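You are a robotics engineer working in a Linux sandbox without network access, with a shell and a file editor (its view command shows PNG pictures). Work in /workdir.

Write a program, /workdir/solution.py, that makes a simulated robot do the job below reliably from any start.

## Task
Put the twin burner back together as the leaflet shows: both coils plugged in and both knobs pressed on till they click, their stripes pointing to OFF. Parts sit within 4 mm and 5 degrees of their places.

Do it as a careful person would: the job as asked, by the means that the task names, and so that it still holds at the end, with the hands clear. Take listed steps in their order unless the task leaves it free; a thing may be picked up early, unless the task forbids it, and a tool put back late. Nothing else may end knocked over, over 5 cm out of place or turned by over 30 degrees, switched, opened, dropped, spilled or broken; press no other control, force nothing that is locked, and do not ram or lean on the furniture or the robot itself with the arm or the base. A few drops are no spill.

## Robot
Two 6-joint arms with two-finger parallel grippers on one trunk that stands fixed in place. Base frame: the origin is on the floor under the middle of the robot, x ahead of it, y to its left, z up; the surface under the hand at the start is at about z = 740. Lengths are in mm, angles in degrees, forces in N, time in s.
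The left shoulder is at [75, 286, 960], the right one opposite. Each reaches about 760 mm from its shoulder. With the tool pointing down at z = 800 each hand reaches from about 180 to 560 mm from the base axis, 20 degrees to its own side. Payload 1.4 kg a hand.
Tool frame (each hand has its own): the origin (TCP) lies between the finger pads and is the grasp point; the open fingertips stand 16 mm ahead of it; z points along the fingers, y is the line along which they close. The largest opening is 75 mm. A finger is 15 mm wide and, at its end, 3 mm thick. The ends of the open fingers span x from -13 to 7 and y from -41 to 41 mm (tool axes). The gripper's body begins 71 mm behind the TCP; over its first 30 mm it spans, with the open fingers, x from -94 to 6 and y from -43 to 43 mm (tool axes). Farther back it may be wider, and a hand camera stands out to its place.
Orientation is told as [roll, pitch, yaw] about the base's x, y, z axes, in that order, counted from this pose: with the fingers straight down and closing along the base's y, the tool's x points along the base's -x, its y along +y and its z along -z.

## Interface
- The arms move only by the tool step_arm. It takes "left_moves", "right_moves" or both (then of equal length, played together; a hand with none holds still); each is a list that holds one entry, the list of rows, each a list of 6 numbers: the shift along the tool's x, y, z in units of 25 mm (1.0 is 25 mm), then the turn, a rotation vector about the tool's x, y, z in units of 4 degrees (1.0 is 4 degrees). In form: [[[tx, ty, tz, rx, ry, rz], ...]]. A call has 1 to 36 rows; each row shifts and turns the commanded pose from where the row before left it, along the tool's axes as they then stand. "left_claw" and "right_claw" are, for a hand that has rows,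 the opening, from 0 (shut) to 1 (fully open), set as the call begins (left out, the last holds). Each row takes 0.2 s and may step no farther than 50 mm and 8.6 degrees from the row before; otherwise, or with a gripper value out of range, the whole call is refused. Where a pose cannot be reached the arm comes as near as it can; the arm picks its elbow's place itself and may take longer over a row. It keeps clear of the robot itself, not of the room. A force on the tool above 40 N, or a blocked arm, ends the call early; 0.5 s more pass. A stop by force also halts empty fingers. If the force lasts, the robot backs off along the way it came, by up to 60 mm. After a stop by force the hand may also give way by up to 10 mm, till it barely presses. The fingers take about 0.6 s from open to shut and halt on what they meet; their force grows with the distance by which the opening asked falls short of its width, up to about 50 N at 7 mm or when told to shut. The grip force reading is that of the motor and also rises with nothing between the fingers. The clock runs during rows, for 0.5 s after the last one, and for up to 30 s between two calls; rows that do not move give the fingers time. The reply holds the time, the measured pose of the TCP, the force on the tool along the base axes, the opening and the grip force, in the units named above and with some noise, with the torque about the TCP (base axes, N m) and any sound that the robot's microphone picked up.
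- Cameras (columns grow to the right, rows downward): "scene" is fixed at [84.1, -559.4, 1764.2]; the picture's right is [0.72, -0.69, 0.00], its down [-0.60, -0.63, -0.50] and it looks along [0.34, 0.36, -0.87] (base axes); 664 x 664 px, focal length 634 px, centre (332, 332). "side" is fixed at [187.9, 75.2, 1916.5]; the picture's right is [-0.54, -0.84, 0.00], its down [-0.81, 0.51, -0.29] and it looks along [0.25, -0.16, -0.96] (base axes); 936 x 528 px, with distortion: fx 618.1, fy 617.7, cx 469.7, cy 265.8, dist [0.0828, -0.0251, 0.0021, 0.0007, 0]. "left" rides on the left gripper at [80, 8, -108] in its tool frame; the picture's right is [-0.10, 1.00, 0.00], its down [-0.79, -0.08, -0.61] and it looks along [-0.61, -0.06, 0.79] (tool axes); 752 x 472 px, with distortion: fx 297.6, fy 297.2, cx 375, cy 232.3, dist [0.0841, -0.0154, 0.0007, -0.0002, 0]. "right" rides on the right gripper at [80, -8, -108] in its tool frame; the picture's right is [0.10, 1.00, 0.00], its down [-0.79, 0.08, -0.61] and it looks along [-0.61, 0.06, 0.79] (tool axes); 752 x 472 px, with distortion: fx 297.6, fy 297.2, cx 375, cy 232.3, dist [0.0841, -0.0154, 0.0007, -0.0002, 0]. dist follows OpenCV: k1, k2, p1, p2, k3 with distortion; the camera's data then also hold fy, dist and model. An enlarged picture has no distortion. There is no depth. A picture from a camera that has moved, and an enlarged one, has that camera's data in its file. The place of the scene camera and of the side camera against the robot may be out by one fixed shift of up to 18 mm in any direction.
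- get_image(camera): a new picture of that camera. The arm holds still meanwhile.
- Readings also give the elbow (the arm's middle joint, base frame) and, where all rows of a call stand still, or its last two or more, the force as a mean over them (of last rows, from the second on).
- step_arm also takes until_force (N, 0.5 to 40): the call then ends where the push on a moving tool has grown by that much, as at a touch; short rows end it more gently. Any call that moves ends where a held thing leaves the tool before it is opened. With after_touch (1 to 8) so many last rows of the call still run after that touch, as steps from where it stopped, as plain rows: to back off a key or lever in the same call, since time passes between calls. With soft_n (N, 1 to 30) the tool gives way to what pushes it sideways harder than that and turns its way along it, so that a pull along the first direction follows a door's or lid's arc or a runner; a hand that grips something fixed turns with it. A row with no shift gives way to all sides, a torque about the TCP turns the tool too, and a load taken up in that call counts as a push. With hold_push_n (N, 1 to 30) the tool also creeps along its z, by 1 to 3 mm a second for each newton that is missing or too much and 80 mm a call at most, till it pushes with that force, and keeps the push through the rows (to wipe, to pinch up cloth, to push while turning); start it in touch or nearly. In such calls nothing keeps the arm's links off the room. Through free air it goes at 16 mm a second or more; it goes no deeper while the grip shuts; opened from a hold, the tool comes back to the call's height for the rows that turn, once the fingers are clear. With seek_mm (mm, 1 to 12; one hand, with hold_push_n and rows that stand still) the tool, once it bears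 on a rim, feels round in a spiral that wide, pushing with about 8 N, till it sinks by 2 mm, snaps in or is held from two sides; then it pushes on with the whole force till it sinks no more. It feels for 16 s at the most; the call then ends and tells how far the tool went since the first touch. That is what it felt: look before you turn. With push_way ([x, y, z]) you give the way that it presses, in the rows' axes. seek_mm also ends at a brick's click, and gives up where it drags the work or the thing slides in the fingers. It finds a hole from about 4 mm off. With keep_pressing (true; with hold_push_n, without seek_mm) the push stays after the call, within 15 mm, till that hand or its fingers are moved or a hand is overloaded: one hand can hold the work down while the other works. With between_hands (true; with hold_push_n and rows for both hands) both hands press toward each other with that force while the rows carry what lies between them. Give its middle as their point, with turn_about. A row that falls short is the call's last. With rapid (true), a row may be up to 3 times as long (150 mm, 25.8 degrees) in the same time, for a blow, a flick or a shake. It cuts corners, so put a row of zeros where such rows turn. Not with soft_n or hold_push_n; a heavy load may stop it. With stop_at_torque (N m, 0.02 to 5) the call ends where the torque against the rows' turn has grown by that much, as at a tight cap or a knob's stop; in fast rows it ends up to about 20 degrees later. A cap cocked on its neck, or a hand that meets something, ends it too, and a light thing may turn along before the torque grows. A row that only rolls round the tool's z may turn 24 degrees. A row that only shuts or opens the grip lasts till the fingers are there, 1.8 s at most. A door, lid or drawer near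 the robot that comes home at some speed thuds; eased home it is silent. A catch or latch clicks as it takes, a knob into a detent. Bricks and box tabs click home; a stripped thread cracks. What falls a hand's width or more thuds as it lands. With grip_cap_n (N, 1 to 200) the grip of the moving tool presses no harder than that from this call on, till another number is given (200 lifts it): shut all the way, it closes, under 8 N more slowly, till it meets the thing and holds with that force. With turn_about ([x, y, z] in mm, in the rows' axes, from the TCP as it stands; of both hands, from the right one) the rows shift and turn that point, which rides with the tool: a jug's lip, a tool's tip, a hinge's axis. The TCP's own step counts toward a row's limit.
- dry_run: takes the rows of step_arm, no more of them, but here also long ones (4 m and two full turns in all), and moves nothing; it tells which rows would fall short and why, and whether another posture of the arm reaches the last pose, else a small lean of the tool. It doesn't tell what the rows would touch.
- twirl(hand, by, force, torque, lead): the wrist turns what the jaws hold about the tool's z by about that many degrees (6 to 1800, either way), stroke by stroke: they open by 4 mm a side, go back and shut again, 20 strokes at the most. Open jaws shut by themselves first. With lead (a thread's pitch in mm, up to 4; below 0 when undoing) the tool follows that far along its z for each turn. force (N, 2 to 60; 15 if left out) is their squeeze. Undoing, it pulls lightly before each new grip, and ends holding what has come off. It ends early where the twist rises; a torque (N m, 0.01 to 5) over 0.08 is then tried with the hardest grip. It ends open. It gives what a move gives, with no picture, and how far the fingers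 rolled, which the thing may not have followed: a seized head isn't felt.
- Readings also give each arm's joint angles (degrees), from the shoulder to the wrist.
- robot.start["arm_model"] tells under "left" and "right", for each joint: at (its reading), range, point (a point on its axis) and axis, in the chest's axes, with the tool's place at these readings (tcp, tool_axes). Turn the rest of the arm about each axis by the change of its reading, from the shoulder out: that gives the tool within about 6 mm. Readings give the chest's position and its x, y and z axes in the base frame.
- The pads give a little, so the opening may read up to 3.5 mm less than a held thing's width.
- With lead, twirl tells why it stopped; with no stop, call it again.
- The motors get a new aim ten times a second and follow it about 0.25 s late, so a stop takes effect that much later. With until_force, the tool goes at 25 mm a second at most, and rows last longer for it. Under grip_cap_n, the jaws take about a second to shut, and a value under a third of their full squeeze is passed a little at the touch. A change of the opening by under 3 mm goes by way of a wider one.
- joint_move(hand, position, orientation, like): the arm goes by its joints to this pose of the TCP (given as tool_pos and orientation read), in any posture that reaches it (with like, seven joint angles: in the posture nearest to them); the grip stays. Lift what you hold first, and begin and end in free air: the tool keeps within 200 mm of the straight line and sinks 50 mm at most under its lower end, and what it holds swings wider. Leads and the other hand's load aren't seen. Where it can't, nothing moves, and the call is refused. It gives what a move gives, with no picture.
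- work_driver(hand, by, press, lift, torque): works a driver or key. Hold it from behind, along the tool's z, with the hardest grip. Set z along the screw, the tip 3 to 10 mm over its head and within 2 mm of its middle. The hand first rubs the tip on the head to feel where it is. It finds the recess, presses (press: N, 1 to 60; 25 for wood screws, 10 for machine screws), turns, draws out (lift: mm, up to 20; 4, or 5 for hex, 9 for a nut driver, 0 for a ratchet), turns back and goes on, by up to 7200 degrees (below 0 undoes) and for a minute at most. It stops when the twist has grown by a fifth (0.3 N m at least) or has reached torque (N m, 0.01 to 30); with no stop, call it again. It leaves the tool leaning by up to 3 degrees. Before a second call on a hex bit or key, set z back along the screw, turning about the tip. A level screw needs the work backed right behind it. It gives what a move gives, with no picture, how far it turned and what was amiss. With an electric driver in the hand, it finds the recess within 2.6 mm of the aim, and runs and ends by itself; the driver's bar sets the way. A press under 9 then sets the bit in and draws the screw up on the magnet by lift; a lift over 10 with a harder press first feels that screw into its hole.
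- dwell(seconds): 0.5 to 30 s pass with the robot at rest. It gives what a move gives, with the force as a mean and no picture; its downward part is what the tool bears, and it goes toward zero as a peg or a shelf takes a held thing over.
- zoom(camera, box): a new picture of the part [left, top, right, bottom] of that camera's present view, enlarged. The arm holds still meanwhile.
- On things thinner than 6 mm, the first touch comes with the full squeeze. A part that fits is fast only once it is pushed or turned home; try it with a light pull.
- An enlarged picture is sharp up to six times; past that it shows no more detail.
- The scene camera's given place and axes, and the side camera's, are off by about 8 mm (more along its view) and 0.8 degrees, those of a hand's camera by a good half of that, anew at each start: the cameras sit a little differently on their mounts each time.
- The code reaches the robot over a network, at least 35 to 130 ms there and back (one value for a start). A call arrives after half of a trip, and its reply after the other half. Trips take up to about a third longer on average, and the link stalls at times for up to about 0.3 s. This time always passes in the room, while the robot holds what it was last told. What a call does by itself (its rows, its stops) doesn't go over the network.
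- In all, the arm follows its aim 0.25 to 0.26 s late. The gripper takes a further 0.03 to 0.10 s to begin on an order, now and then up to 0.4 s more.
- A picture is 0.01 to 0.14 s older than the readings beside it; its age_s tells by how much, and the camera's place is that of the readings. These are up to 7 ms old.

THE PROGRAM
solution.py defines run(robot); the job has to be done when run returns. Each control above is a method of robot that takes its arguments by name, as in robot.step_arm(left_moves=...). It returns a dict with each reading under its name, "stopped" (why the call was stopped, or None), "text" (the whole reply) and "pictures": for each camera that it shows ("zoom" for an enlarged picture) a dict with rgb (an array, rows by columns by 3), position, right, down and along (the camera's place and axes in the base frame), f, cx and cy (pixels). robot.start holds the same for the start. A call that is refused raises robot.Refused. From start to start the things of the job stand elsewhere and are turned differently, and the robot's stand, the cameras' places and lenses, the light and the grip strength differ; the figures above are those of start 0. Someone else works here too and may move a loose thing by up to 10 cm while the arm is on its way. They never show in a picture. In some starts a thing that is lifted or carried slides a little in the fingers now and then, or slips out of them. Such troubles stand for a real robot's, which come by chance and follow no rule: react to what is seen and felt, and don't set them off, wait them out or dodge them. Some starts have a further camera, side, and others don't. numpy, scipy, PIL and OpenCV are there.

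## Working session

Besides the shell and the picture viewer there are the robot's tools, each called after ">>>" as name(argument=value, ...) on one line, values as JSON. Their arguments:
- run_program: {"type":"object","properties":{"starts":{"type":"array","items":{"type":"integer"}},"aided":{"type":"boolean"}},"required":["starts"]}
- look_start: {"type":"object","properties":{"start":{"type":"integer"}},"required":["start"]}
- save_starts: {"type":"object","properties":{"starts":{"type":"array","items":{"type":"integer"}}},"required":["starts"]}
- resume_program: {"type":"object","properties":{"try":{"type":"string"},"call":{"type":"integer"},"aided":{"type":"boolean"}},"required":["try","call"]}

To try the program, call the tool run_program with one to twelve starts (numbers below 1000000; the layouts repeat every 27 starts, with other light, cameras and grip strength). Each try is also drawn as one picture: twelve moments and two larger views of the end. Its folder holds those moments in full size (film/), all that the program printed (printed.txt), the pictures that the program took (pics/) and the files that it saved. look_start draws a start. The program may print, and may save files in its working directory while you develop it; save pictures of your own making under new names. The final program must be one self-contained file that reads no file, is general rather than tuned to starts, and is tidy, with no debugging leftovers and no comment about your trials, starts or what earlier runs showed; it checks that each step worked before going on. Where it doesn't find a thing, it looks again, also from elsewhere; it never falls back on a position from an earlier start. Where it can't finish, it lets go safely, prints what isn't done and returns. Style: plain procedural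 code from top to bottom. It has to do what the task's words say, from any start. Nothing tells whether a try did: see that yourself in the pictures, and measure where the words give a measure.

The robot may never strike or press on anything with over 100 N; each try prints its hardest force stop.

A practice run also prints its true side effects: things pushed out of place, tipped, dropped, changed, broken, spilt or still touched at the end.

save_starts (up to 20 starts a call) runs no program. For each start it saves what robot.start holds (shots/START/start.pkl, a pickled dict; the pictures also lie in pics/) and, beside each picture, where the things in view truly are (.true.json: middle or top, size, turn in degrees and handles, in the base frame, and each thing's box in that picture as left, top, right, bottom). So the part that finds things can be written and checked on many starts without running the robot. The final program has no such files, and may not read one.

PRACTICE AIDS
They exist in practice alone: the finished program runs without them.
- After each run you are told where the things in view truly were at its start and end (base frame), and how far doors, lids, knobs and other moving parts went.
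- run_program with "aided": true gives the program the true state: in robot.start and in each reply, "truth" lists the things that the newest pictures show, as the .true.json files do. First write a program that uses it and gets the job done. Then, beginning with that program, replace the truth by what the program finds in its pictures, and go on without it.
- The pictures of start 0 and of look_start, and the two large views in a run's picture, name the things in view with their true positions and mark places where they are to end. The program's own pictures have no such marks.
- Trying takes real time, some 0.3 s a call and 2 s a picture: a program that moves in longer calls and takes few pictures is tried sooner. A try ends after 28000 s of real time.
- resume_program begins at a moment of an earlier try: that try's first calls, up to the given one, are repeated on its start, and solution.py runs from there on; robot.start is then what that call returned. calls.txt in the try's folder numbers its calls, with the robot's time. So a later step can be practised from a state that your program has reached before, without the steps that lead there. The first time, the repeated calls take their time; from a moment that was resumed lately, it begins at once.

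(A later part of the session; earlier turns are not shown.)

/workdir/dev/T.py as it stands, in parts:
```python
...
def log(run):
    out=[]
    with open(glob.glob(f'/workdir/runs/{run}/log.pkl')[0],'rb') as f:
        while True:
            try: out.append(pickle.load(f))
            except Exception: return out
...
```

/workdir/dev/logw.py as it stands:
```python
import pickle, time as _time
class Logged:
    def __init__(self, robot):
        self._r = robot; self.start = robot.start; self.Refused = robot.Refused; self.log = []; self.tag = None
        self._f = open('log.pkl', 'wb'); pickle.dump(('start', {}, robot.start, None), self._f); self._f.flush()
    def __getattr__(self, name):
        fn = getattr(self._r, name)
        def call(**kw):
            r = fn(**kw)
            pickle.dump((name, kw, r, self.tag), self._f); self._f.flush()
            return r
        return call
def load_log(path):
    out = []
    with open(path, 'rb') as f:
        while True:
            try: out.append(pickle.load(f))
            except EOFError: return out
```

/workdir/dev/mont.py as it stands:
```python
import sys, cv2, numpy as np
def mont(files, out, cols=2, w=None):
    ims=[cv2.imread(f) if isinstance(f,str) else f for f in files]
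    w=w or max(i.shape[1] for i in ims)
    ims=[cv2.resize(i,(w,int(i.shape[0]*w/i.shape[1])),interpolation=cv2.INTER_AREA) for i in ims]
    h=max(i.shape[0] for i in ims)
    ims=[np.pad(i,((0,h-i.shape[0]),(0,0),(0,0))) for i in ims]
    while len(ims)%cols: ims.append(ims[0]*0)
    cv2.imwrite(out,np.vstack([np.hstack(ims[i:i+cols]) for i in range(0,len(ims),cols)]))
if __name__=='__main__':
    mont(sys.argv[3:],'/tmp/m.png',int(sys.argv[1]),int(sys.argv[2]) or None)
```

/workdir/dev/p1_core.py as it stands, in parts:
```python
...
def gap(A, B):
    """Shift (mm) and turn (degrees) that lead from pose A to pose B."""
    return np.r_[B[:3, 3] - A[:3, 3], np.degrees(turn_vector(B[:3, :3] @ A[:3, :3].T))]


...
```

```bash
cd /workdir/dev; cat p3_cal.py p4_find.py
```

```text
# ---------------------------------------------------------------- learning where the cameras and the arms truly are

LOOSE = (30, 30, 30, 5, 5, 5)
CALIBRATION_POSES = [(-55, 60, 190, -25, 0), (-70, -20, 130, -5, -4), (60, 130, 140, -125, -4), (-60, 240, 150, -30, -4), (-70, 90, 125, -40, 25),
                     (170, 190, 130, -105, 0), (-10, 110, 160, -70, -4), (-50, 130, 180, 5, 0), (0, 200, 170, -85, 0)]


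class Failure(Exception):
    """A step did not work."""


def viewpoint(arm, target, away, twist=0.0, lean=-15, off=20.0):
    """The most upright posture from which the camera sees the target, off degrees from the fingers' way."""
    for lean in range(lean, 50, 4):
        R = pointing(bearing(arm, target) + twist * arm['side'], lean)
        ray = R @ [-np.sin(np.radians(off)), 0, np.cos(np.radians(off))]
        T = frame(R, np.array(target) - ray * away - R @ arm['mount'][:3, 3])
        q = posture(arm, T) if T[0, 3] > 190 and T[2, 3] > 850 else None
        if q is not None:
            return q
    return None


def parking(arm):
    return frame(pointing(20 * arm['side']), [290, 400 * arm['side'], 960])


def park(arm):
    swing(arm, posture(arm, parking(arm)), still=0)


def measure_mount(arm, views):
    """Finds the camera's true place on the hand from the outline of the open fingers."""
    rgb = np.max([view['rgb'] for view in views], 0)
    view = dict(arm['lens'], pose=arm['told_mount'], rgb=255 * (rgb / 255) ** 0.55, free=np.ones(rgb.shape[:2], np.uint8))
    model, eye = (lambda _: finger_edges(75)), arm['told_mount'][:3, 3]
    guesses = [frame(p=arm['told_mount'][:3, 2] * depth) for depth in range(-14, 15, 2)]
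    found = fit(model, [view], np.eye(4), (6, 6, 6, 0.4, 0.4, 0.4), (4, 3, 2, 2), eye, snap(model, view, guesses, 9, blur=1.2)[0][1])
    if found['share'] > 0.6:
        arm['mount'] = arm['seen_mount'] = inverse(found['pose']) @ arm['told_mount']
    return found['share'] > 0.6


def discover_base(view):
    """Finds the burner, by its two wells, in a view whose pose is only roughly known."""
    middle = np.array([380.0, 0, DECK])
    well = lambda _: circle([0, 0, 0], BASE['well_r'], 1, BRIGHT)
    wells = []
    for _, T in snap(well, from_above(view, middle, (330, 450)), [frame(p=middle + dz * UP) for dz in (-25, 0, 25)], 450, 12, 2.5):
        found = fit(well, [view], T, (20, 20, 20, 2, 2, 0.01), (8, 5, 3))
        if found['share'] > 0.4 and all(np.linalg.norm(found['pose'][:2, 3] - other[:2]) > 40 for other in wells):
            wells.append(found['pose'][:3, 3])
    fits = [fit(base_edges, [view], frame(spin(np.degrees(np.arctan2(b[0] - a[0], a[1] - b[1]))), (a + b) / 2), LOOSE, (12, 8, 5, 3, 2))
            for a, b in itertools.permutations(wells, 2) if abs(np.linalg.norm(a - b) - 2 * BASE['well_y']) < 30]
    return max(fits, key=lambda found: found['share'], default=dict(share=0.0))


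def sight_base(view, guess):
    found = dict(share=0.0)
    if guess is not None:
        guesses = [nudged(guess, [0, 0, dz, 0, 0, yaw], guess[:3, 3]) for dz in (-12, 0, 12) for yaw in (-4, 0, 4)]
        start = snap(base_edges, from_above(view, guess[:3, 3], (230, 290)), guesses, 60)[0][1]
        found = fit(base_edges, [view], start, LOOSE, (12, 8, 5, 3, 2))
    return found if found['share'] > 0.7 else discover_base(view)


def fit_arms(arms, sightings, base):
    """Sets the joints' offsets and sags so that all sightings of the burner agree; gives the burner's pose."""
    prior = np.r_[[2.5, 2.5, 2.5, 2.5, 2.5, 4], [0.15, 0.2, 0.6], [0.5] * 3, [0.25] * 3]

    def residuals(x):
        for arm, own in zip(arms, x[3:].reshape(len(arms), -1)):
            arm['offset'], arm['sag'] = np.radians(own[:6]), np.radians(np.r_[0, own[6:9] + [0.05, 0.2, 0.6], 0, 0])
            arm['mount'] = nudged(arm['seen_mount'], own[9:], np.zeros(3))
        pose = frame(spin(x[2]), [x[0], x[1], DECK])
        return np.concatenate([weight @ gap(pose, tool_pose(arm, q) @ arm['mount'] @ seen) for arm, q, seen, weight in sightings]
                              + [x[3:] / np.tile(prior, len(arms))])

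    x = least_squares(residuals, np.r_[base[:2, 3], yaw_of(base), np.zeros(len(prior) * len(arms))], 5)
    residuals(x)
    return frame(spin(x[2]), [x[0], x[1], DECK])


def calibrate(cell):
    """Each hand looks at the burner from several sides; that shows where it stands and how each arm errs."""
    arms, sightings, base = cell['arms'], [], None
    for arm in arms:
        park(arm)
    for arm in arms:
        views, count, knows_mount = [], 0, False
        for x, y, z, yaw, lean in CALIBRATION_POSES:
            middle = np.array([350, 0, DECK]) if base is None else base[:3, 3]
            place = middle + [x, y * arm['side'], z]
            postures = (posture(arm, frame(pointing(yaw * arm['side'], lean + more), place)) for more in range(0, 20, 4))
            q = next((q for q in postures if q is not None), None)
            if q is None or (count >= 6 and knows_mount):
                continue
            swing(arm, q, still=3, opening=75)
            views.append(look(arm))
            found = sight_base(views[-1], base)
            if found['share'] > 0.6:
                doubt = 4 * np.linalg.inv(found['info']) + np.diag(np.square([0.7, 0.7, 0.7, 0.15, 0.15, 0.15]))
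                sightings.append((arm, views[-1]['q'], inverse(views[-1]['pose']) @ found['pose'], np.linalg.inv(np.linalg.cholesky(doubt))))
                count += 1
            knows_mount = measure_mount(arm, views) or knows_mount
            if sightings:
                base = fit_arms(arms, sightings, found['pose'] if base is None else base)
        park(arm)
        if count < 3 or not knows_mount:
            raise Failure('the %s hand did not see the burner well enough' % arm['hand'])
    cell['base'] = base


# ---------------------------------------------------------------- finding the parts

RADIUS = dict(bowl=78.0, ring=86.0, coil=100.0, knob=17.0)
HEIGHT = dict(bowl=23.0, ring=8.0, coil=15.0, knob=22.0)
LYING = dict(bowl=(15, 15, 6, 3, 3, 0.01), ring=(15, 15, 6, 3, 3, 0.01), coil=(15, 15, 5, 2, 2, 10), knob=(10, 10, 6, 12, 12, 20))
LOOKOUTS = dict(bowl=[(290, 380), (540, 380), (580, 90), (330, 120)], ring=[(540, 380), (290, 380), (580, 90), (330, 120)],
                coil=[(580, 110), (540, 380), (330, 120), (290, 380)], knob=[(600, 20), (540, 330), (330, 330), (330, 120), (560, 150)])


def surround(kind, pose, margin):
    return apply(pose, drum((RADIUS[kind] + margin, 0), (RADIUS[kind] + margin, HEIGHT[kind])))


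def base_solids():
    return [brick((BASE['near'], BASE['far']), (-BASE['end'], BASE['end']), (TABLE - DECK, 0))] + [
        brick((BASE['block_x'], BASE['far']), side * BASE['well_y'] + np.array([-1, 1]) * BASE['block_w'], (0, BASE['block_h'])) for side in (1, -1)]


def round_spots(view, kind, middle, half, level=BOARD):
    """Places on a patch of the table that look like a bowl, a ring or a coil."""
    height = dict(bowl=BOWL['rim_z'], ring=RING['h'], coil=COIL['z'])[kind]
    circles = dict(bowl=[(BOWL['r'], 1)], ring=[(RING['top_r'], 1), (RING['inner'], -1)], coil=[(66, 1), (36, -1), (COIL['hub_r'], 1)])[kind]
    plan = from_above(view, np.r_[middle, level + height], half, 2.5)
    rough = lambda _: np.vstack([circle([0, 0, 0], radius, sign, VIVID, 48) for radius, sign in circles])
    found = snap(rough, plan, [frame(p=np.r_[middle, level + height])], max(half), 3, 2.0 if kind == 'coil' else 1.3, apart=20)
    return [T[:3, 3] - height * UP for score, T in found if score > dict(bowl=0.2, ring=0.2, coil=0.12)[kind]]


def dark_spots(view, middle, half, level=BOARD):
    """Places of dark patches of about a knob's size on coloured ground."""
    plan = from_above(view, np.r_[middle, level + 4], half, 2.0)
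    bright, _, vivid = shades(plan['rgb'])
    around = cv2.morphologyEx(bright, cv2.MORPH_CLOSE, cv2.getStructuringElement(cv2.MORPH_ELLIPSE, (27, 27)))
    dark = ((bright < 0.62 * around) & (bright < 120) & (plan['free'] > 0)).astype(np.uint8)
    dark = cv2.morphologyEx(cv2.morphologyEx(dark, cv2.MORPH_CLOSE, np.ones((3, 3), np.uint8)), cv2.MORPH_OPEN, np.ones((4, 4), np.uint8))
    count, labels, stats, _ = cv2.connectedComponentsWithStats(dark)
    spots = []
    for k in np.flatnonzero((stats[:, 4] > 100) & (stats[:, 4] < 900) & (stats[:, 2:4].max(1) < 50)):
        P = np.array(middle) - 2.0 * (np.argwhere(labels == k) - np.array(dark.shape) / 2)
        away = np.linalg.norm(P - view['pose'][:2, 3], axis=1)
        place = np.r_[P[away < away.min() + 34].mean(0), level]
        ground = sample(vivid, project(plan, place + 4 * UP + 30 * rays(24))[:, None])
        if np.percentile(ground, 70) > 40:
            spots.append((np.percentile(bright[labels == k] / (around[labels == k] + 1), 30), place))
    return [place for _, place in sorted(spots, key=lambda pair: pair[0])]


def measure(view, kind, guess, spread, shade=VIVID, span=0, variants=None):
    """Fits a part near a guessed pose; with a span, it first slides the guess or its variants by up to so many mm."""
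    model = lambda eye: EDGES[kind](eye, shade)
    pixels = view['f'][0] / np.linalg.norm(guess[:3, 3] - view['pose'][:3, 3])
    starts = [guess]
    if span:
        maps = slope_maps(view['rgb'], view['free'], np.clip((0.6 if kind == 'knob' else 1.0) * pixels, 1, 5))
        tried = [snap(model, view, [T], span, maps=maps)[0] for T in variants or starts]
        starts = [T for _, T in sorted(tried, key=lambda pair: -pair[0])[:3]]
    reaches = np.clip(np.array([3, 2, 1, 0.5]) * pixels, [5, 4, 3, 2], [30, 16, 8, 4])
    return max((fit(model, [view], T, spread, reaches, UP * HEIGHT[kind] / 2) for T in starts), key=lambda found: found['share'])


def is_good(found, kind):
    return found['share'] > dict(bowl=0.55, ring=0.55, coil=0.5, knob=0.62)[kind] and found['count'] > 45


def table_view(cell, view):
    return without(view, cell['base'], base_solids())


def identify(cell, arm, kind, place):
    """Looks closely at a place; gives the pose of the part that lies there, or None."""
    guess = frame(p=place)
    view = table_view(cell, look_closely(arm, surround(kind, guess, 18)))
    ray = (place - view['pose'][:3, 3]) / (view['pose'][2, 3] - place[2])
    if kind in ('bowl', 'ring'):
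        variants = [shifted(guess, ray * lower) for lower in (-8, 0, 8, 16)]
    else:
        variants = [frame(spin(yaw), place) for yaw in range(0, 360, 8 if kind == 'coil' else 15)]
    found = measure(view, kind, guess, LYING[kind], span=16, variants=variants)
    return found['pose'] if is_good(found, kind) else None


def parts_in_view(cell, arm, kind):
    """Yields the loose parts of a kind that this hand sees, the nearest first."""
    view = table_view(cell, look(arm))
    patch = (470, 0), (340, 700)
    spots = dark_spots(view, *patch) if kind == 'knob' else round_spots(view, kind, *patch)
    cell['clutter'] = dark_spots(view, *patch)
    for place in sorted(spots[:4], key=lambda place: distance(arm, place)):
        pose = identify(cell, arm, kind, place)
        if pose is not None:
            yield pose


def search(cell, first, kind):
    """Yields loose parts of a kind, looking from one place after the other with one hand, then the other."""
    for x, y in LOOKOUTS[kind]:
        for arm in sorted(cell['arms'], key=lambda arm: arm is not first):
            q = viewpoint(arm, [x, y * arm['side'] + 0.7 * cell['base'][1, 3], BOARD], 350)
            if q is not None:
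                take_turn(cell, arm)
                travel(arm, q, opening=0, still=3)
                yield from parts_in_view(cell, arm, kind)
```

```bash
cd /workdir/dev; cat p5_hand.py p6_job.py e5.py d0_log.py T.py tl.py sv.py ed.py
```

```text
# ---------------------------------------------------------------- picking up and putting down

CLEAR = DECK + 36      # whatever travels keeps above this height
OPENING = dict(bowl=32, ring=36, coil=42, knob=34, skirt=52)
GRIPPED = dict(bowl=(8, 20), ring=(11, 20), coil=(21, 30), knob=(7, 16), skirt=(27, 38))


def take_turn(cell, arm):
    """Moves the other arm out of this one's way."""
    for other in cell['arms']:
        if other is not arm and np.linalg.norm(tool_pose(other)[:2, 3] - parking(other)[:2, 3]) > 40:
            travel(other, posture(other, parking(other)), still=0)


def travel(arm, q, hangs=20.0, **options):
    """Goes to a posture over everything on the table; hangs tells how far the fingers or their load reach under the TCP."""
    now, goal, floor = tool_pose(arm), tool_pose(arm, q), CLEAR + hangs
    if now[2, 3] < floor - 5:
        checked(glide(arm, raised(arm, now, floor), step=20, still=0))
    if not arm['aim_known']:
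        reset_aim(arm)
    if goal[2, 3] < floor - 5:
        checked(swing(arm, solve(arm, raised(arm, goal, floor), q)[0], floor, **dict(options, still=0)))
        return checked(glide(arm, goal, step=16, **options))
    return checked(swing(arm, q, floor, **options))


def raised(arm, T, height):
    """The pose lifted to a height, and drawn in as far as the arm's reach asks."""
    inward = -unit(np.r_[T[:2, 3] - arm['points'][0, :2], 0])
    poses = [shifted(T, UP * (height - T[2, 3]) + inward * by) for by in (0, 10, 20, 35, 50)]
    return next((T for T in poses if posture(arm, T, 3) is not None), poses[-1])


def checked(reply):
    if reply['stopped']:
        raise Failure('a move was cut short: %s' % reply['stopped'])
    return reply


def grip_pose(yaw, lean, place, pad, lowest):
    """The tool with the point pad (mm along the fingertips' edge) over the place and no part of them under lowest."""
    R = pointing(yaw, lean)
    T = frame(R, np.array(place) - R @ [pad, 0, 16])
    return shifted(T, UP * max(0, lowest - apply(T, [[4, 0, 16], [-9, 0, 16]])[:, 2].min()))


def grips(arm, pose, style):
    """Ways to hold a part, as tool poses in its frame, the best first."""
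    ahead, options = wrap(bearing(arm, pose[:3, 3]) - yaw_of(pose)), []
    if style in ('bowl', 'ring'):
        radius, height = dict(bowl=(71.0, 18.5), ring=(76.5, 3.5))[style]
        for angle, hand, lean in itertools.product(range(0, 360, 15), (90, -90), (0, 12, 24)):
            place = spin(angle) @ [radius, 0, height]
            options.append((lean + 0.08 * abs(wrap(angle + hand - ahead)), grip_pose(angle + hand, lean, place, -2.5, height - lean / 12)))
    elif style == 'coil':
        for yaw, lean in itertools.product((0, -10, 10, -20, 20, 60, -60, 50, -50, 120, -120, 180), range(16, 47, 3)):
            options.append((lean + 0.3 * abs(yaw), grip_pose(yaw, lean, [0, 0, 5.5], -4.5, 2.2)))
    elif style == 'knob':
        for lean in range(0, 31, 5):
            options.append((lean, grip_pose(0, lean, [0, 0, 10.5], -2.5, 10.5)))
    else:
        for twist, lean in itertools.product((0, -15, 15, -30, 30, -60, 60, -90, 90), range(0, 58, 2)):
            options.append((lean + 0.1 * abs(twist), grip_pose(ahead + twist, lean, [0, 0, 2], -2.5 + lean / 9, 2)))
    return [T for _, T in sorted(options, key=lambda pair: pair[0])]


def keeps_clear(cell, T):
    """Whether the hand and its camera stay off the burner, the table, the robot's platform and what stands beside the work."""
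    P = apply(T, np.vstack([brick((8, -90), (-60, 0, 60), (-58, -100)), brick((73, 99), (-22, 0, 22), (-104, -131)),
                            brick((8,), (-30, 30), (-30,)), brick((5, -95), (-50, 50), (-230,))]))
    x, y, z = apply(inverse(cell['base']), P).T
    over = (x > BASE['near'] - 10) & (x < BASE['far'] + 10) & (np.abs(y) < BASE['end'] + 10)
    floor = np.where(over, np.where((x < BASE['block_x'] - 10) | (np.abs(np.abs(y) - BASE['well_y']) < 34), 27, 6), BOARD - DECK + 4)
    platform = (P[:, 0] < 165) & (np.abs(P[:, 1]) < 450) & (P[:, 2] < 900)
    return bool(np.all((z > floor) & (np.abs(y) < 570) & ~platform))


def can_work_at(cell, arm, T, above=30):
    return keeps_clear(cell, T) and posture(arm, T) is not None and posture(arm, shifted(T, above * UP), 2) is not None


def choose_grip(cell, arm, kind, pose, style, seats):
    """The best grip that serves both where the part lies and on one of the seats, with that seat."""
    for grip in grips(arm, pose, style):
        T = pose @ grip
        crowded = kind in ('bowl', 'ring') and any(np.linalg.norm(T[:2, 3] - spot[:2]) < 55 for spot in cell['clutter'])
        if not crowded and can_work_at(cell, arm, T):
            seat = next((seat for seat in seats(grip) if can_work_at(cell, arm, seat @ grip, 45)), None)
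            if seat is not None:
                return grip, seat
    return None


def pick(cell, arm, kind, pose, grip, style):
    """Closes in on a loose part, looking at it at each stage, and lifts it. Gives its pose in the tool's frame."""
    take_turn(cell, arm)
    spread = np.array(LYING[kind])
    for stage, above in enumerate((45, 14, 0)):
        goal = pose @ grip
        if stage == 0:
            travel(arm, posture(arm, raised(arm, goal, goal[2, 3] + above), 2), opening=OPENING[style])
        else:
            checked(glide(arm, shifted(goal, above * UP), step=8 if above else 4))
        if above == 0:
            settle(arm, goal, (0, 0, 14), (0.7, 0.7, 1, 0.3, 0.3, 0.3), 1.1, 3)
        view = table_view(cell, look_closely(arm, surround(kind, pose, (14, 6, 6)[stage])))
        found = measure(view, kind, pose, spread * (1, 0.3, 0.2)[stage], span=(14, 0, 0)[stage])
        if not is_good(found, kind):
            raise Failure('the %s is not where it was seen' % kind)
        pose = found['pose']
    held = inverse(tool_pose(arm)) @ pose
    set_opening(arm, 0, 5)
    checked(glide(arm, raised(arm, tool_pose(arm), tool_pose(arm)[2, 3] + (35 if kind == 'bowl' else 14)), step=5))
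    if not GRIPPED[style][0] < arm['width'] < GRIPPED[style][1]:
        raise Failure('the fingers missed the %s' % kind)
    return held_pose(arm, kind, held, look_closely(arm, surround(kind, tool_pose(arm) @ held, 8)), VIVID, 2.5)


def held_pose(arm, kind, held, view, shade, doubt=1.0):
    """Measures anew how the part sits in the fingers."""
    spread = np.array([1.5, 1.5, 1.5, 2, 2, 0.01 if kind in ('bowl', 'ring') else 2]) * doubt
    found = measure(view, kind, view['tool'] @ held, spread, shade)
    if found['share'] < 0.7:
        swung = [view['tool'] @ nudged(held, [0, 0, 0, a, b, 0], 12 * UP) for a in range(-18, 19, 6) for b in (-8, 0, 8)]
        found = max(found, measure(view, kind, view['tool'] @ held, 2 * spread, shade, 8, swung), key=lambda found: found['share'])
    return inverse(view['tool']) @ found['pose'] if is_good(found, kind) else held


def track_base(cell, views, spread=(2.5, 2.5, 1.5, 0.3, 0.3, 0.6)):
    wells = [side for side in (1, -1) if ('bowl', side) not in cell['done']]
    stems = [side for side in (1, -1) if ('knob', side) not in cell['done']]
    found = fit(lambda eye: base_edges(eye, wells, stems), views, cell['base'], spread, (8, 5, 3, 2))
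    if found['share'] > 0.4 and found['count'] > 20:
        cell['base'] = found['pose']
    return found


def hull_of(kind):
    return dict(bowl=[drum((45, 0), (78, 20), (78, 23))], ring=[], coil=[drum((70, 7), (70, 15))] + coil_solids(), knob=knob_solids())[kind]


def hanging(arm, kind, held):
    """How far the held part reaches under the TCP; a bowl may yet swing down."""
    T = tool_pose(arm)
    solid = np.vstack(hull_of(kind) or [drum((RING['r'], 0))])
    return T[2, 3] - apply(T @ held, solid)[:, 2].min() + (12 if kind == 'bowl' else 0)


def bring(cell, arm, kind, held, seat, stops):
    """Brings the held part to its seat (in the burner's frame) by way of these offsets, looking at each."""
    for stage, offset in enumerate(stops):
        goal = cell['base'] @ shifted(seat, offset) @ inverse(held)
        if stage == 0:
            travel(arm, posture(arm, goal, 2), hangs=hanging(arm, kind, held))
        else:
            checked(glide(arm, goal, step=6))
        view = look(arm)
        held = held_pose(arm, kind, held, view, ANY)
        track_base(cell, [without(view, view['tool'] @ held, hull_of(kind), 2)])
    return held


def let_go(arm, opening, rise=35):
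    set_opening(arm, opening, 4)
    checked(glide(arm, raised(arm, tool_pose(arm), tool_pose(arm)[2, 3] + rise), step=8, still=1))


# ---------------------------------------------------------------- the job

SEAT_HEIGHT = dict(bowl=-19.5, ring=0.3, coil=8.2, knob=1.0)


def seat_of(kind, side):
    """Where a part belongs, in the burner's frame."""
    x, y = (BASE['stem_x'], BASE['stem_y']) if kind == 'knob' else (0, BASE['well_y'])
    return frame(p=[x, side * y, SEAT_HEIGHT[kind]])


def seats_for(cell, arm, kind, side):
    seat = cell['base'] @ seat_of(kind, side)
    if kind in ('coil', 'knob'):
        return lambda grip: [seat]
    yaws = [arm['side'] * yaw for yaw in (-15, -40, 10, -65, 35, -90)]
    return lambda grip: [seat @ frame(spin(yaw - 180 - yaw_of(grip))) for yaw in yaws]


def fetch(cell, kind, side):
    """Finds a loose part and picks it up so that it can go to its seat. Gives the arm, the hold and the seat."""
    first = cell['arms'][side < 0]
    for pose in search(cell, first, kind):
        for arm in sorted(cell['arms'], key=lambda arm: distance(arm, pose[:3, 3])):
            choice = choose_grip(cell, arm, kind, pose, kind, seats_for(cell, arm, kind, side))
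            if choice is not None:
                return arm, pick(cell, arm, kind, pose, choice[0], kind), inverse(cell['base']) @ choice[1]
    raise Failure('no %s was found within reach' % kind)


def lay(cell, kind, side):
    """Sets a bowl into its well or a ring over its bowl."""
    arm, held, seat = fetch(cell, kind, side)
    held = bring(cell, arm, kind, held, seat, [UP * (dict(bowl=50, ring=30)[kind]), UP * dict(bowl=22, ring=10)[kind]])
    opening = arm['width'] + 12
    tips = apply(seat @ inverse(held), brick((4, -9), (opening / 2 + 3, -opening / 2 - 3), (16,)))
    drop = max(1.0, dict(bowl=2.0, ring=4.5)[kind] - tips[:, 2].min())
    goal = cell['base'] @ shifted(seat, UP * drop) @ inverse(held)
    settle(arm, shifted(goal, 7 * UP), held[:3, 3], (1, 1, 0.3, 1, 1, 0.1), 1.2, 2)
    checked(glide(arm, goal, step=3, free=False))
    say('drop', drop, 'width', arm['width'], 'tips', apply(inverse(held), [[-2.5, s * arm['width'] / 2, 16] for s in (1, -1)])[:, 2])
    look(arm)
    let_go(arm, opening)
    cell['done'].add((kind, side))
    look(arm)


def line_up(cell, arm, held, side):
    """Looks closely at the prongs and their block; gives the hold anew."""
    tool = tool_pose(arm)
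    wide = look(arm)
    close = look_closely(arm, apply(cell['base'], brick((70, 125), side * BASE['well_y'] + np.array([-35, 35]), (0, 25))))
    found = fit(lambda eye: coil_edges(eye, ANY), [wide, close], tool @ held, (1, 1, 1, 1, 1, 1), (6, 4, 3, 2), (40, 0, 10))
    if found['share'] > 0.4:
        held = inverse(tool) @ found['pose']
    track_base(cell, [without(view, tool @ held, hull_of('coil') + [brick((96, 112), (-14, 14), (5.5, 9))], 0.5) for view in (wide, close)])
    return held


def plug(cell, side):
    arm, held, seat = fetch(cell, 'coil', side)
    held = bring(cell, arm, 'coil', held, seat, [[-24, 0, 30], [-22, 0, 6]])
    tip = np.array([COIL['tip'], 0, COIL['lead_z']])
    for short, above in ((20, 2.0), (17, 0.5), (15, 0.2)):
        goal = cell['base'] @ shifted(seat, [-short, 0, above]) @ inverse(held)
        checked(glide(arm, goal, step=2))
        settle(arm, goal, apply(held, tip), (0.3, 1, 1, 0.3, 0.8, 0.5), 0.7, 5)
        held = line_up(cell, arm, held, side)
        say('off', gap(seat, inverse(cell['base']) @ tool_pose(arm) @ held), 'tip', apply(inverse(cell['base'] @ seat) @ tool_pose(arm) @ held, tip) - tip)
    checked(glide(arm, cell['base'] @ shifted(seat, [-10, 0, 0]) @ inverse(held), step=2, free=False))
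    for k in range(24):
        off = gap(seat, inverse(cell['base']) @ tool_pose(arm) @ held)
        say('push', off, 'trail', np.degrees(arm['aim'] - arm['q']), np.array(arm['reply'][arm['hand'] + '_mean force']))
        if k % 6 == 5:
            held = line_up(cell, arm, held, side)
        goal = cell['base'] @ shifted(seat, [min(off[0] + 5, 5), 0, 0]) @ inverse(held)
        aim = arm['aim'] + 0.8 * (solve(arm, goal, arm['q'])[0] - arm['q'])
        rows = rows_between(chain(arm, arm['aim'])[0], chain(arm, aim)[0])
        arm['aim'] = aim
        reply = send(arm, rows + [[0.0] * 6] * 2)
        if reply['stopped'] or 'click' in reply['text']:
            say(reply['text'][-300:])
            break
    play(arm, [arm['q'] + 0.002 * np.sign(arm['q'] - arm['aim'])], free=False)
    line_up(cell, arm, held, side)
    let_go(arm, 40)
    cell['done'].add(('coil', side))
    look(arm)
def run(robot):
    robot = Wrapped(robot)
    cell = dict(arms=make_arms(robot), done=set(), clutter=[])
    calibrate(cell); keep(cell, 'cal')
    for kind in ('bowl', 'ring', 'coil'):
        for side in (1, -1):
            try: lay(cell, kind, side) if kind != 'coil' else plug(cell, side)
            except Failure as e:
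                print(kind, side, e); return
            keep(cell, kind + str(side))
    print('calls', _LOG['calls'])


# ---- dev logging
import pickle as _pk, time as _time
_LOG = dict(f=None, views=0, truth=None, t=0, calls=0)
def note(tag, **d):
    if _LOG['f'] is None: _LOG['f'] = open('log.pkl', 'wb')
    _pk.dump((tag, dict(d, t=_LOG['t'], call=_LOG['calls'])), _LOG['f']); _LOG['f'].flush()
class Wrapped:
    def __init__(s, robot):
        s._r = robot; s.start = robot.start; s.Refused = robot.Refused; _LOG['truth'] = robot.start.get('truth')
        note('start', start={k: v for k, v in robot.start.items() if k != 'pictures'})
    def __getattr__(s, name):
        def call(**kw):
            r = getattr(s._r, name)(**kw); _LOG['calls'] += 1
            _LOG['t'] = r.get('t', _LOG['t']); _LOG['truth'] = r.get('truth') or _LOG['truth']
            note('call', name=name, kw=kw, reply={k: v for k, v in r.items() if k != 'pictures'})
            return r
        return call
_make_view, _fit, _play = make_view, fit, play
def make_view(arm, picture):
    v = _make_view(arm, picture); _LOG['views'] += 1; v['id'] = _LOG['views']
    note('view', view={k: x for k, x in v.items() if k not in ('rgb', 'free')}, png=cv2.imencode('.png', picture['rgb'])[1], width=arm['width'], hand=arm['hand'], truth=_LOG['truth'])
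    return v
def fit(model, views, guess, spread, *a, **k):
    r = _fit(model, views, guess, spread, *a, **k); U = []
    for v in views:
        if 'id' in v:
            E = model(apply(inverse(r['pose']), v['pose'][:3, 3])); u, n = edge_pixels(v, r['pose'], E); ok = is_free(v, u)
            U.append((v['id'], u.astype(np.float32), np.where(ok, np.abs(edge_candidates(v, u, n, E[:, 9], 3)[0]).min(1) < 1.05, 2).astype(np.int8)))
    import sys
    note('fit', by=sys._getframe(1).f_code.co_name, result=r, guess=guess, spread=spread, U=U)
    return r
def play(arm, path, *a, **k):
    q0 = arm['q']; r = _play(arm, path, *a, **k)
    import sys
    note('play', by=sys._getframe(1).f_code.co_name, hand=arm['hand'], q0=q0, want=path[-1], q=arm['q'], aim=arm['aim'], lead=arm['lead'].copy(), tool=tool_pose(arm), goal=tool_pose(arm, path[-1]))
    return r
def keep(cell, tag):
    note('state', name=tag, cell=dict(cell, arms=[{k: v for k, v in a.items() if k not in ('robot', 'other')} for a in cell['arms']]))
def say(*a):
    note('msg', text=' '.join(str(np.round(x, 1)) if isinstance(x, (float, np.ndarray)) else str(x) for x in a))
def truth_of(name):
    return sorted([t for t in _LOG['truth'] if t['name'] == name], key=lambda t: -t['centre'][1])
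np.set_printoptions(precision=2, suppress=True, linewidth=200)
import sys, glob, pickle, json, time
sys.path.insert(0,'/workdir/dev')
for _f in sorted(glob.glob('/workdir/dev/p[0-9]_*.py')): exec(compile(open(_f).read(),_f,'exec'))
from logw import load_log
from mont import mont
np.set_printoptions(precision=2,suppress=True,linewidth=200)
def things(r, name):
    return sorted([t for t in r['truth'] if t['name'] == name], key=lambda t: -t['centre'][1])
def raw_view(p):
    return dict(make_lens(p), pose=camera_pose(p), rgb=cv2.GaussianBlur(p['rgb'].astype(np.float32),(0,0),.7), free=np.ones(p['rgb'].shape[:2],np.uint8))
def draw(view, items=(), scale=1, gamma=.6, crop=None):
    im=(255*(np.clip(view['rgb'][...,::-1],0,255)/255)**gamma).astype(np.uint8)
    im=cv2.resize(im,None,fx=scale,fy=scale,interpolation=cv2.INTER_CUBIC); U=[]
    for model,T in items:
        E=model(apply(inverse(T),view['pose'][:3,3])); u,n=edge_pixels(view,T,E); ok=is_free(view,u)
        o,s=edge_candidates(view,u,n,E[:,9],3); U.append(u[ok])
        for p,k,r in zip(u,ok,np.abs(o).min(1)):
            cv2.circle(im,tuple(int(x) for x in np.clip((p+.5)*scale-.5,-5e3,5e3)*16),18,((0,255,0) if r<1 else (0,0,255)) if k else (255,128,0),-1,cv2.LINE_AA,4)
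    if crop and U and len(np.vstack(U)):
        U=np.vstack(U)*scale; c=(U.min(0)+U.max(0))/2; h=max(np.ptp(U,axis=0)/[1.4,1])*.5*crop+8
        M=np.array([[150/h,0,210-c[0]*150/h],[0,150/h,150-c[1]*150/h]]); im=cv2.warpAffine(im,M,(420,300),flags=cv2.INTER_AREA)
    return im
def bundle(G,keys,model,D,reaches=(6,4,4,3,3,3),sig=2.):
    """D: list of dict(views,guess,spread,pose)"""
    G0=dict(G)
    for reach in reaches:
        A=np.eye(len(keys))/sig**2; b=-np.array([G[k]-G0[k] for k in keys])/sig**2
        for d in D:
            r=fit(model,d['views'],d['guess'],d['spread'],(reach,reach),start=d['pose']); d['pose']=T=r['pose']; d['share']=r['share']
            Jp=[];Jg=[];R=[];W=[]
            for v in d['views']:
                eye=apply(inverse(T),v['pose'][:3,3]); E=model(eye); u,n=edge_pixels(v,T,E)
                o,s=edge_candidates(v,u,n,E[:,9],reach); w=np.minimum(s/8,1)/(1+(o/max(.7,reach*.3))**2)**2; k=w.argmax(1); ar=np.arange(len(k))
                Jp.append(np.stack([np.sum(n*(project(v,apply(nudged(T,e,T[:3,3]),E[:,:3]))-u),1)/.01 for e in .01*np.eye(6)],1)); c=[]
                for kk in keys:
                    G[kk]+=.002; E2=model(eye); G[kk]-=.002
                    j=np.sum(n*(project(v,apply(T,E2[:,:3]))-u),1)/.002 if len(E2)==len(E) else np.zeros(len(E))
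                    c.append(np.where(np.abs(j)<30,j,0))
                Jg.append(np.stack(c,1)); R.append(np.where(s[ar,k]>0,o[ar,k],0)); W.append(w[ar,k]*is_free(v,u)*.5)
            Jp=np.vstack(Jp);Jg=np.vstack(Jg);R=np.concatenate(R);W=np.concatenate(W); pr=np.diag(1/np.array(d['spread'],float)**2)
            App=Jp.T@(Jp*W[:,None])+pr; Apg=Jp.T@(Jg*W[:,None]); bp=Jp.T@(W*R)-pr@gap(d['guess'],T); K=np.linalg.solve(App,Apg).T
            A+=Jg.T@(Jg*W[:,None])-K@Apg; b+=Jg.T@(W*R)-K@bp
        for k,e in zip(keys,np.linalg.solve(A,b)): G[k]+=e
    print('shares',np.array([d['share'] for d in D]))
    print(', '.join('%s=%.2f(%.2f)'%(k,G[k],s) for k,s in zip(keys,np.sqrt(np.diag(np.linalg.inv(A))))))
def log(run):
    out=[]
    with open(glob.glob(f'/workdir/runs/{run}/log.pkl')[0],'rb') as f:
        while True:
            try: out.append(pickle.load(f))
            except Exception: return out
def logged_view(d):
    rgb=cv2.imdecode(d['png'],cv2.IMREAD_COLOR)
    v=dict(d['view'],rgb=cv2.GaussianBlur(rgb.astype(np.float32),(0,0),.7),free=np.ones(rgb.shape[:2],np.uint8))
    return without(v,v['tool'],gripper_solids(d['width']))
def scatter(pts,xr,yr,title='',size=300,grid=.5):
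    im=np.full((size,size,3),255,np.uint8); X=lambda x:int((x-xr[0])/(xr[1]-xr[0])*size); Y=lambda y:int(size-(y-yr[0])/(yr[1]-yr[0])*size)
    for g in np.arange(-40,40)*grid:
        c=(0,0,0) if abs(g)<1e-9 else (215,215,215); cv2.line(im,(X(g),0),(X(g),size),c); cv2.line(im,(0,Y(g)),(size,Y(g)),c)
    for x,y,c in pts: cv2.circle(im,(X(x),Y(y)),2,dict(r=(0,0,255),b=(255,0,0),g=(0,160,0))[c],-1)
    cv2.putText(im,title,(3,14),0,.45,(0,0,0)); cv2.rectangle(im,(0,0),(size-1,size-1),(0,0,0)); return im
NAME=dict(coil='heating coil',knob='heat knob',ring='trim ring',bowl='drip bowl')
def true_poses(truth,kind,B=None):
    """true poses, carried into the frame in which the base stands at B"""
    G=np.eye(4)
    if B is not None:
        t=[t for t in truth if t['name']=='twin burner base'][0]; G=B@inverse(frame(spin(t['yaw']+90),[t['centre'][0],t['centre'][1],DECK])@frame(p=[1,0,0]))
    out=[]
    for t in truth:
        if t['name']==NAME[kind]:
            R=spin(t['yaw']+90*(kind in('coil','knob'))); out.append(G@frame(R,np.array(t['centre'])-R@[16*(kind=='coil'),0,dict(coil=7.5,knob=11,ring=4,bowl=11.5)[kind]]))
    return out
from T import *
run=sys.argv[1]; a=int(sys.argv[2]) if len(sys.argv)>2 else 0; b=int(sys.argv[3]) if len(sys.argv)>3 else 9999
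for tag,d in log(run):
    if not a<=d['call']<=b: continue
    if tag=='play':
        print(d['call'],'%.0f'%d['t'],'play',d['by'],d['hand'][0],d['tool'][:3,3].round(1),'err',gap(d['goal'],d['tool']).round(1))
    elif tag=='call' and d['name']!='get_image' and d['name']!='zoom':
        r=d['reply']; h='left' if 'left_moves' in d['kw'] else 'right'
        ex={k:v for k,v in d['kw'].items() if 'moves' not in k}
        import re
        s=re.findall(r'(?im)^.*(?:sound|click|thud).*$',r['text'])
        if ex or r['stopped'] or s or 'F' in sys.argv: print(d['call'],'   ',ex,'w',r.get(h+'_width'),'F',r.get(h+'_mean force',r.get(h+'_ft_force')),(r['stopped'] or '')[:70],s)
    elif tag=='view': print(d['call'],'  view',d['view']['id'],d['hand'][0],'f%.0f'%d['view']['f'][0])
    elif tag=='fit' and d['by'] not in ('<listcomp>','discover_base','measure_mount'):
        r=d['result']; print(d['call'],'    fit',d['by'],'%.2f %d'%(r['share'],r['count']),r['pose'][:3,3].round(1),'yaw %.1f tilt %.1f'%(yaw_of(r['pose']),tilt_of(r['pose'])),'d',gap(d['guess'],r['pose']).round(1))
    elif tag=='state': print(d['call'],'STATE',d['name'],d['cell']['base'][:3,3],yaw_of(d['cell']['base']))
    elif tag=='msg': print(d['call'],'MSG',d['text'])
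from T import *
# sv.py run id,id,... [cols] [scale]
run=sys.argv[1]; ids=[int(x) for x in sys.argv[2].split(',')]; cols=int(sys.argv[3]) if len(sys.argv)>3 else 2; sc=float(sys.argv[4]) if len(sys.argv)>4 else 0.85
L=log(run); ims=[]
for i in ids:
    d=[d for t,d in L if t=='view' and d['view']['id']==i][0]
    rgb=cv2.imdecode(d['png'],cv2.IMREAD_COLOR); im=(255*(rgb[...,::-1]/255)**.7).astype(np.uint8); s=sc*752/im.shape[1]
    im=cv2.resize(im,None,fx=s,fy=s,interpolation=cv2.INTER_AREA if s<1 else cv2.INTER_CUBIC)
    if 'raw' not in sys.argv:
      for t,f in L:
        if t=='fit':
            for j,u,h in f['U']:
                if j==i:
                    for p,k in zip(u,h): cv2.circle(im,tuple(int(x) for x in np.clip((p+.5)*s-.5,-5e3,5e3)*16),20,[(0,0,255),(0,255,0),(255,128,0)][k],-1,cv2.LINE_AA,4)
    cv2.putText(im,'%d c%d'%(i,d['call']),(4,16),0,.55,(0,255,255),2); ims.append(im)
h=max(i.shape[0] for i in ims); w=max(i.shape[1] for i in ims); M=np.zeros((h*((len(ims)+cols-1)//cols),w*cols,3),np.uint8)
for k,im in enumerate(ims): M[k//cols*h:k//cols*h+im.shape[0],k%cols*w:k%cols*w+im.shape[1]]=im
cv2.imwrite('/tmp/v.png',M)
import sys
class F:
    def __init__(s,n):
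        import glob; s.p=glob.glob(f'/workdir/dev/{n}*.py')[0]; s.s=open(s.p).read()
    def rep(s,a,b):
        assert s.s.count(a)==1,(s.s.count(a),a); s.s=s.s.replace(a,b); s.save(); return s
    def cut(s,a,b,new=''):
        i=s.s.index(a); j=s.s.index(b,i+1) if b else len(s.s); s.s=s.s[:i]+new+s.s[j:]; s.save(); return s
    def fn(s,name,new):
        import re
        m=re.search(r'^def %s\(.*?(?=^\S|\Z)'%name,s.s,re.S|re.M); assert m,name
        s.s=s.s[:m.start()]+(new.strip('\n')+'\n\n\n' if new.strip() else '')+s.s[m.end():]; s.s=s.s.rstrip('\n')+'\n'; s.save(); return s
    def save(s): open(s.p,'w').write(s.s)
```

```bash
cd /workdir; dev/py - <<'E'
from T import *
for run,a,b in (('010_start0',88,100),('010_start9',88,100)):
    print(run)
    for tag,d in log(run):
        if a<=d['call']<=b and tag=='play':
            print(d['call'],d['by'],d['hand'][0],'tool',d['tool'][:3,3].round(0),'err',gap(d['goal'],d['tool']).round(1))
            print('    q0  ',np.degrees(d['q0']).round(1)); print('    want',np.degrees(d['want']).round(1)); print('    q   ',np.degrees(d['q']).round(1),'trail',np.degrees(d['aim']-d['q']).round(1))
        if a<=d['call']<=b and tag=='call' and d['name']=='step_arm':
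            t=d['reply']['text']; 
            if 'reach' in t or d['reply']['stopped']: print('   TEXT',t[:300])
E
```

```text
010_start0
88 swing l tool [519. 248. 854.] err [-4.2 -1.9  0.3  0.5  0.4 -0.2]
    q0   [-5.1 31.4 65.3 72.7 89.   2.8]
    want [ 5.9 65.9 31.8 80.8 89.6  7.5]
    q    [ 6.3 64.5 34.3 80.  90.1  7.7] trail [ 0.   2.2 -3.7  2.6  1.1  0.4]
89 glide l tool [536. 248. 821.] err [ 3.4 -0.3  5.6  0.1 -1.1 -0. ]
    q0   [ 6.3 64.5 34.3 80.  90.1  7.7]
    want [ 5.9 71.1 30.  77.3 89.6  7.5]
    q    [ 5.9 70.4 29.9 77.  89.8  7.5] trail [-0.6  2.3 -3.1  0.6 -0.9 -0.9]
91 glide l tool [542. 247. 787.] err [ 0.4  0.4  5.1  0.3 -0.3 -0.1]
    q0   [ 5.9 70.4 29.9 77.  89.8  7.5]
    want [ 5.9 79.1 21.6 77.8 89.3  7.5]
    q    [ 5.9 78.3 21.9 77.9 89.6  7.4] trail [-0.6  2.4 -3.4  2.  -1.1 -0.8]
93 glide l tool [530. 245. 746.] err [-14.8   0.5 -21.4   0.4   4.2  -0.2]
    q0   [ 5.9 78.3 21.9 77.9 89.6  7.4]
    want [ 6.2 80.5 21.7 75.7 89.7  7.8]
    q    [ 6.3 85.2 18.  79.2 89.7  7.7] trail [ 0.3 -2.9  0.7 -3.1  1.1  0.5]
94 settle l tool [531. 246. 767.] err [-12.5   1.4  -1.1   0.4   3.    0.1]
    q0   [ 6.3 85.2 18.  79.2 89.7  7.7]
    want [ 6.3 85.2 12.3 81.3 90.1  7.7]
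    q    [ 6.3 82.8 18.  81.1 90.1  7.8] trail [ 0.3 -0.5  0.3  0.5  1.1  0.4]
95 settle l tool [539. 245. 757.] err [ -5.6   0.2 -10.8   0.2   1.5  -0. ]
    q0   [ 6.3 82.8 18.  81.1 90.1  7.8]
    want [ 6.3 82.8 17.  78.6 90.1  7.8]
    q    [ 6.4 83.7 18.  78.3 90.2  7.9] trail [ 0.2 -1.4  0.3 -2.2  1.1  0.4]
96 settle l tool [537. 246. 764.] err [-7.7  0.9 -3.4  0.2  1.4  0.2]
    q0   [ 6.4 83.7 18.  78.3 90.2  7.9]
    want [ 6.4 83.7 15.3 79.4 90.2  7.5]
    q    [ 6.4 79.9 24.2 75.8 90.2  7.7] trail [ 0.2  2.5 -5.9  4.1  1.  -1. ]
99 glide l tool [532. 246. 773.] err [  2.4  -0.3 -12.4  -0.    0.4  -0.1]
    q0   [ 6.4 79.3 23.7 76.1 90.2  7.6]
    want [ 6.4 71.5 36.3 71.4 90.2  7.6]
    q    [ 6.4 74.3 33.4 71.8 90.2  7.5] trail [ 0.2 -2.6  0.6 -0.7  1.  -0.9]
010_start9
89 swing l tool [522. 274. 857.] err [ 0.1 -2.1  3.5  0.2 -0.4  0.2]
    q0   [-10.1  32.4  66.7  75.5  89.8  -1.2]
    want [  1.6  62.4  39.5  81.6  90.  -13.2]
    q    [  1.9  61.8  39.8  81.5  90.2 -12.8] trail [ 0.2  1.6 -1.7  1.7  1.1 -1.4]
90 glide l tool [536. 275. 830.] err [ 4.2 -0.2 10.6 -0.1 -1.8 -0.1]
    q0   [  1.9  61.8  39.8  81.5  90.2 -12.8]
    want [  1.6  67.4  37.6  78.5  90.  -13.2]
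    q    [  1.6  65.5  38.5  77.5  90.  -13.3] trail [-0.4  2.9 -2.3  0.2 -0.6 -0.9]
92 glide l tool [542. 274. 792.] err [ 1.9  0.   7.8  0.3 -0.3 -0. ]
    q0   [  1.6  65.5  38.5  77.5  90.  -13.3]
    want [  1.5  73.5  33.1  76.8  89.5 -13.3]
    q    [  1.6  74.   30.4  78.9  89.8 -13.3] trail [-0.5  1.8  0.8 -0.2 -0.9 -0.9]
94 glide l tool [536. 275. 765.] err [-6.8  1.3 -5.   0.5  1.9 -0. ]
    q0   [  1.6  74.   30.4  78.9  89.8 -13.3]
    want [  1.5  75.8  31.7  75.9  89.4 -13.3]
    q    [  1.6  77.   30.9  77.6  89.8 -13.3] trail [-0.4  1.1  1.9 -2.4 -1.1 -0.9]
95 settle l tool [537. 275. 764.] err [-5.4  1.  -6.9  0.3  1.8  0.3]
    q0   [  1.6  77.   30.9  77.6  89.8 -13.3]
    want [  1.6  77.   29.4  77.6  89.4 -13.6]
    q    [  1.5  79.1  27.   79.7  89.5 -13.3] trail [-0.4 -1.   2.4 -4.5 -1.1 -1.2]
96 settle l tool [540. 274. 764.] err [-2.6  0.4 -6.   0.   0.9 -0.3]
    q0   [  1.5  79.1  27.   79.7  89.5 -13.3]
    want [  1.5  79.1  25.2  80.1  89.5 -12.7]
    q    [  1.5  80.5  24.1  80.8  89.5 -12.9] trail [-0.4 -2.3  2.5 -2.8 -1.   1. ]
97 settle l tool [545. 274. 767.] err [ 2.1 -0.2 -3.5 -0.1 -0.4  0.1]
    q0   [  1.5  80.5  24.1  80.8  89.5 -12.9]
    want [  1.5  80.5  22.6  81.6  89.5 -12.6]
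    q    [  1.5  80.7  22.9  80.6  89.4 -12.6] trail [-0.3 -2.5  1.8 -1.6 -0.9  0.8]
```

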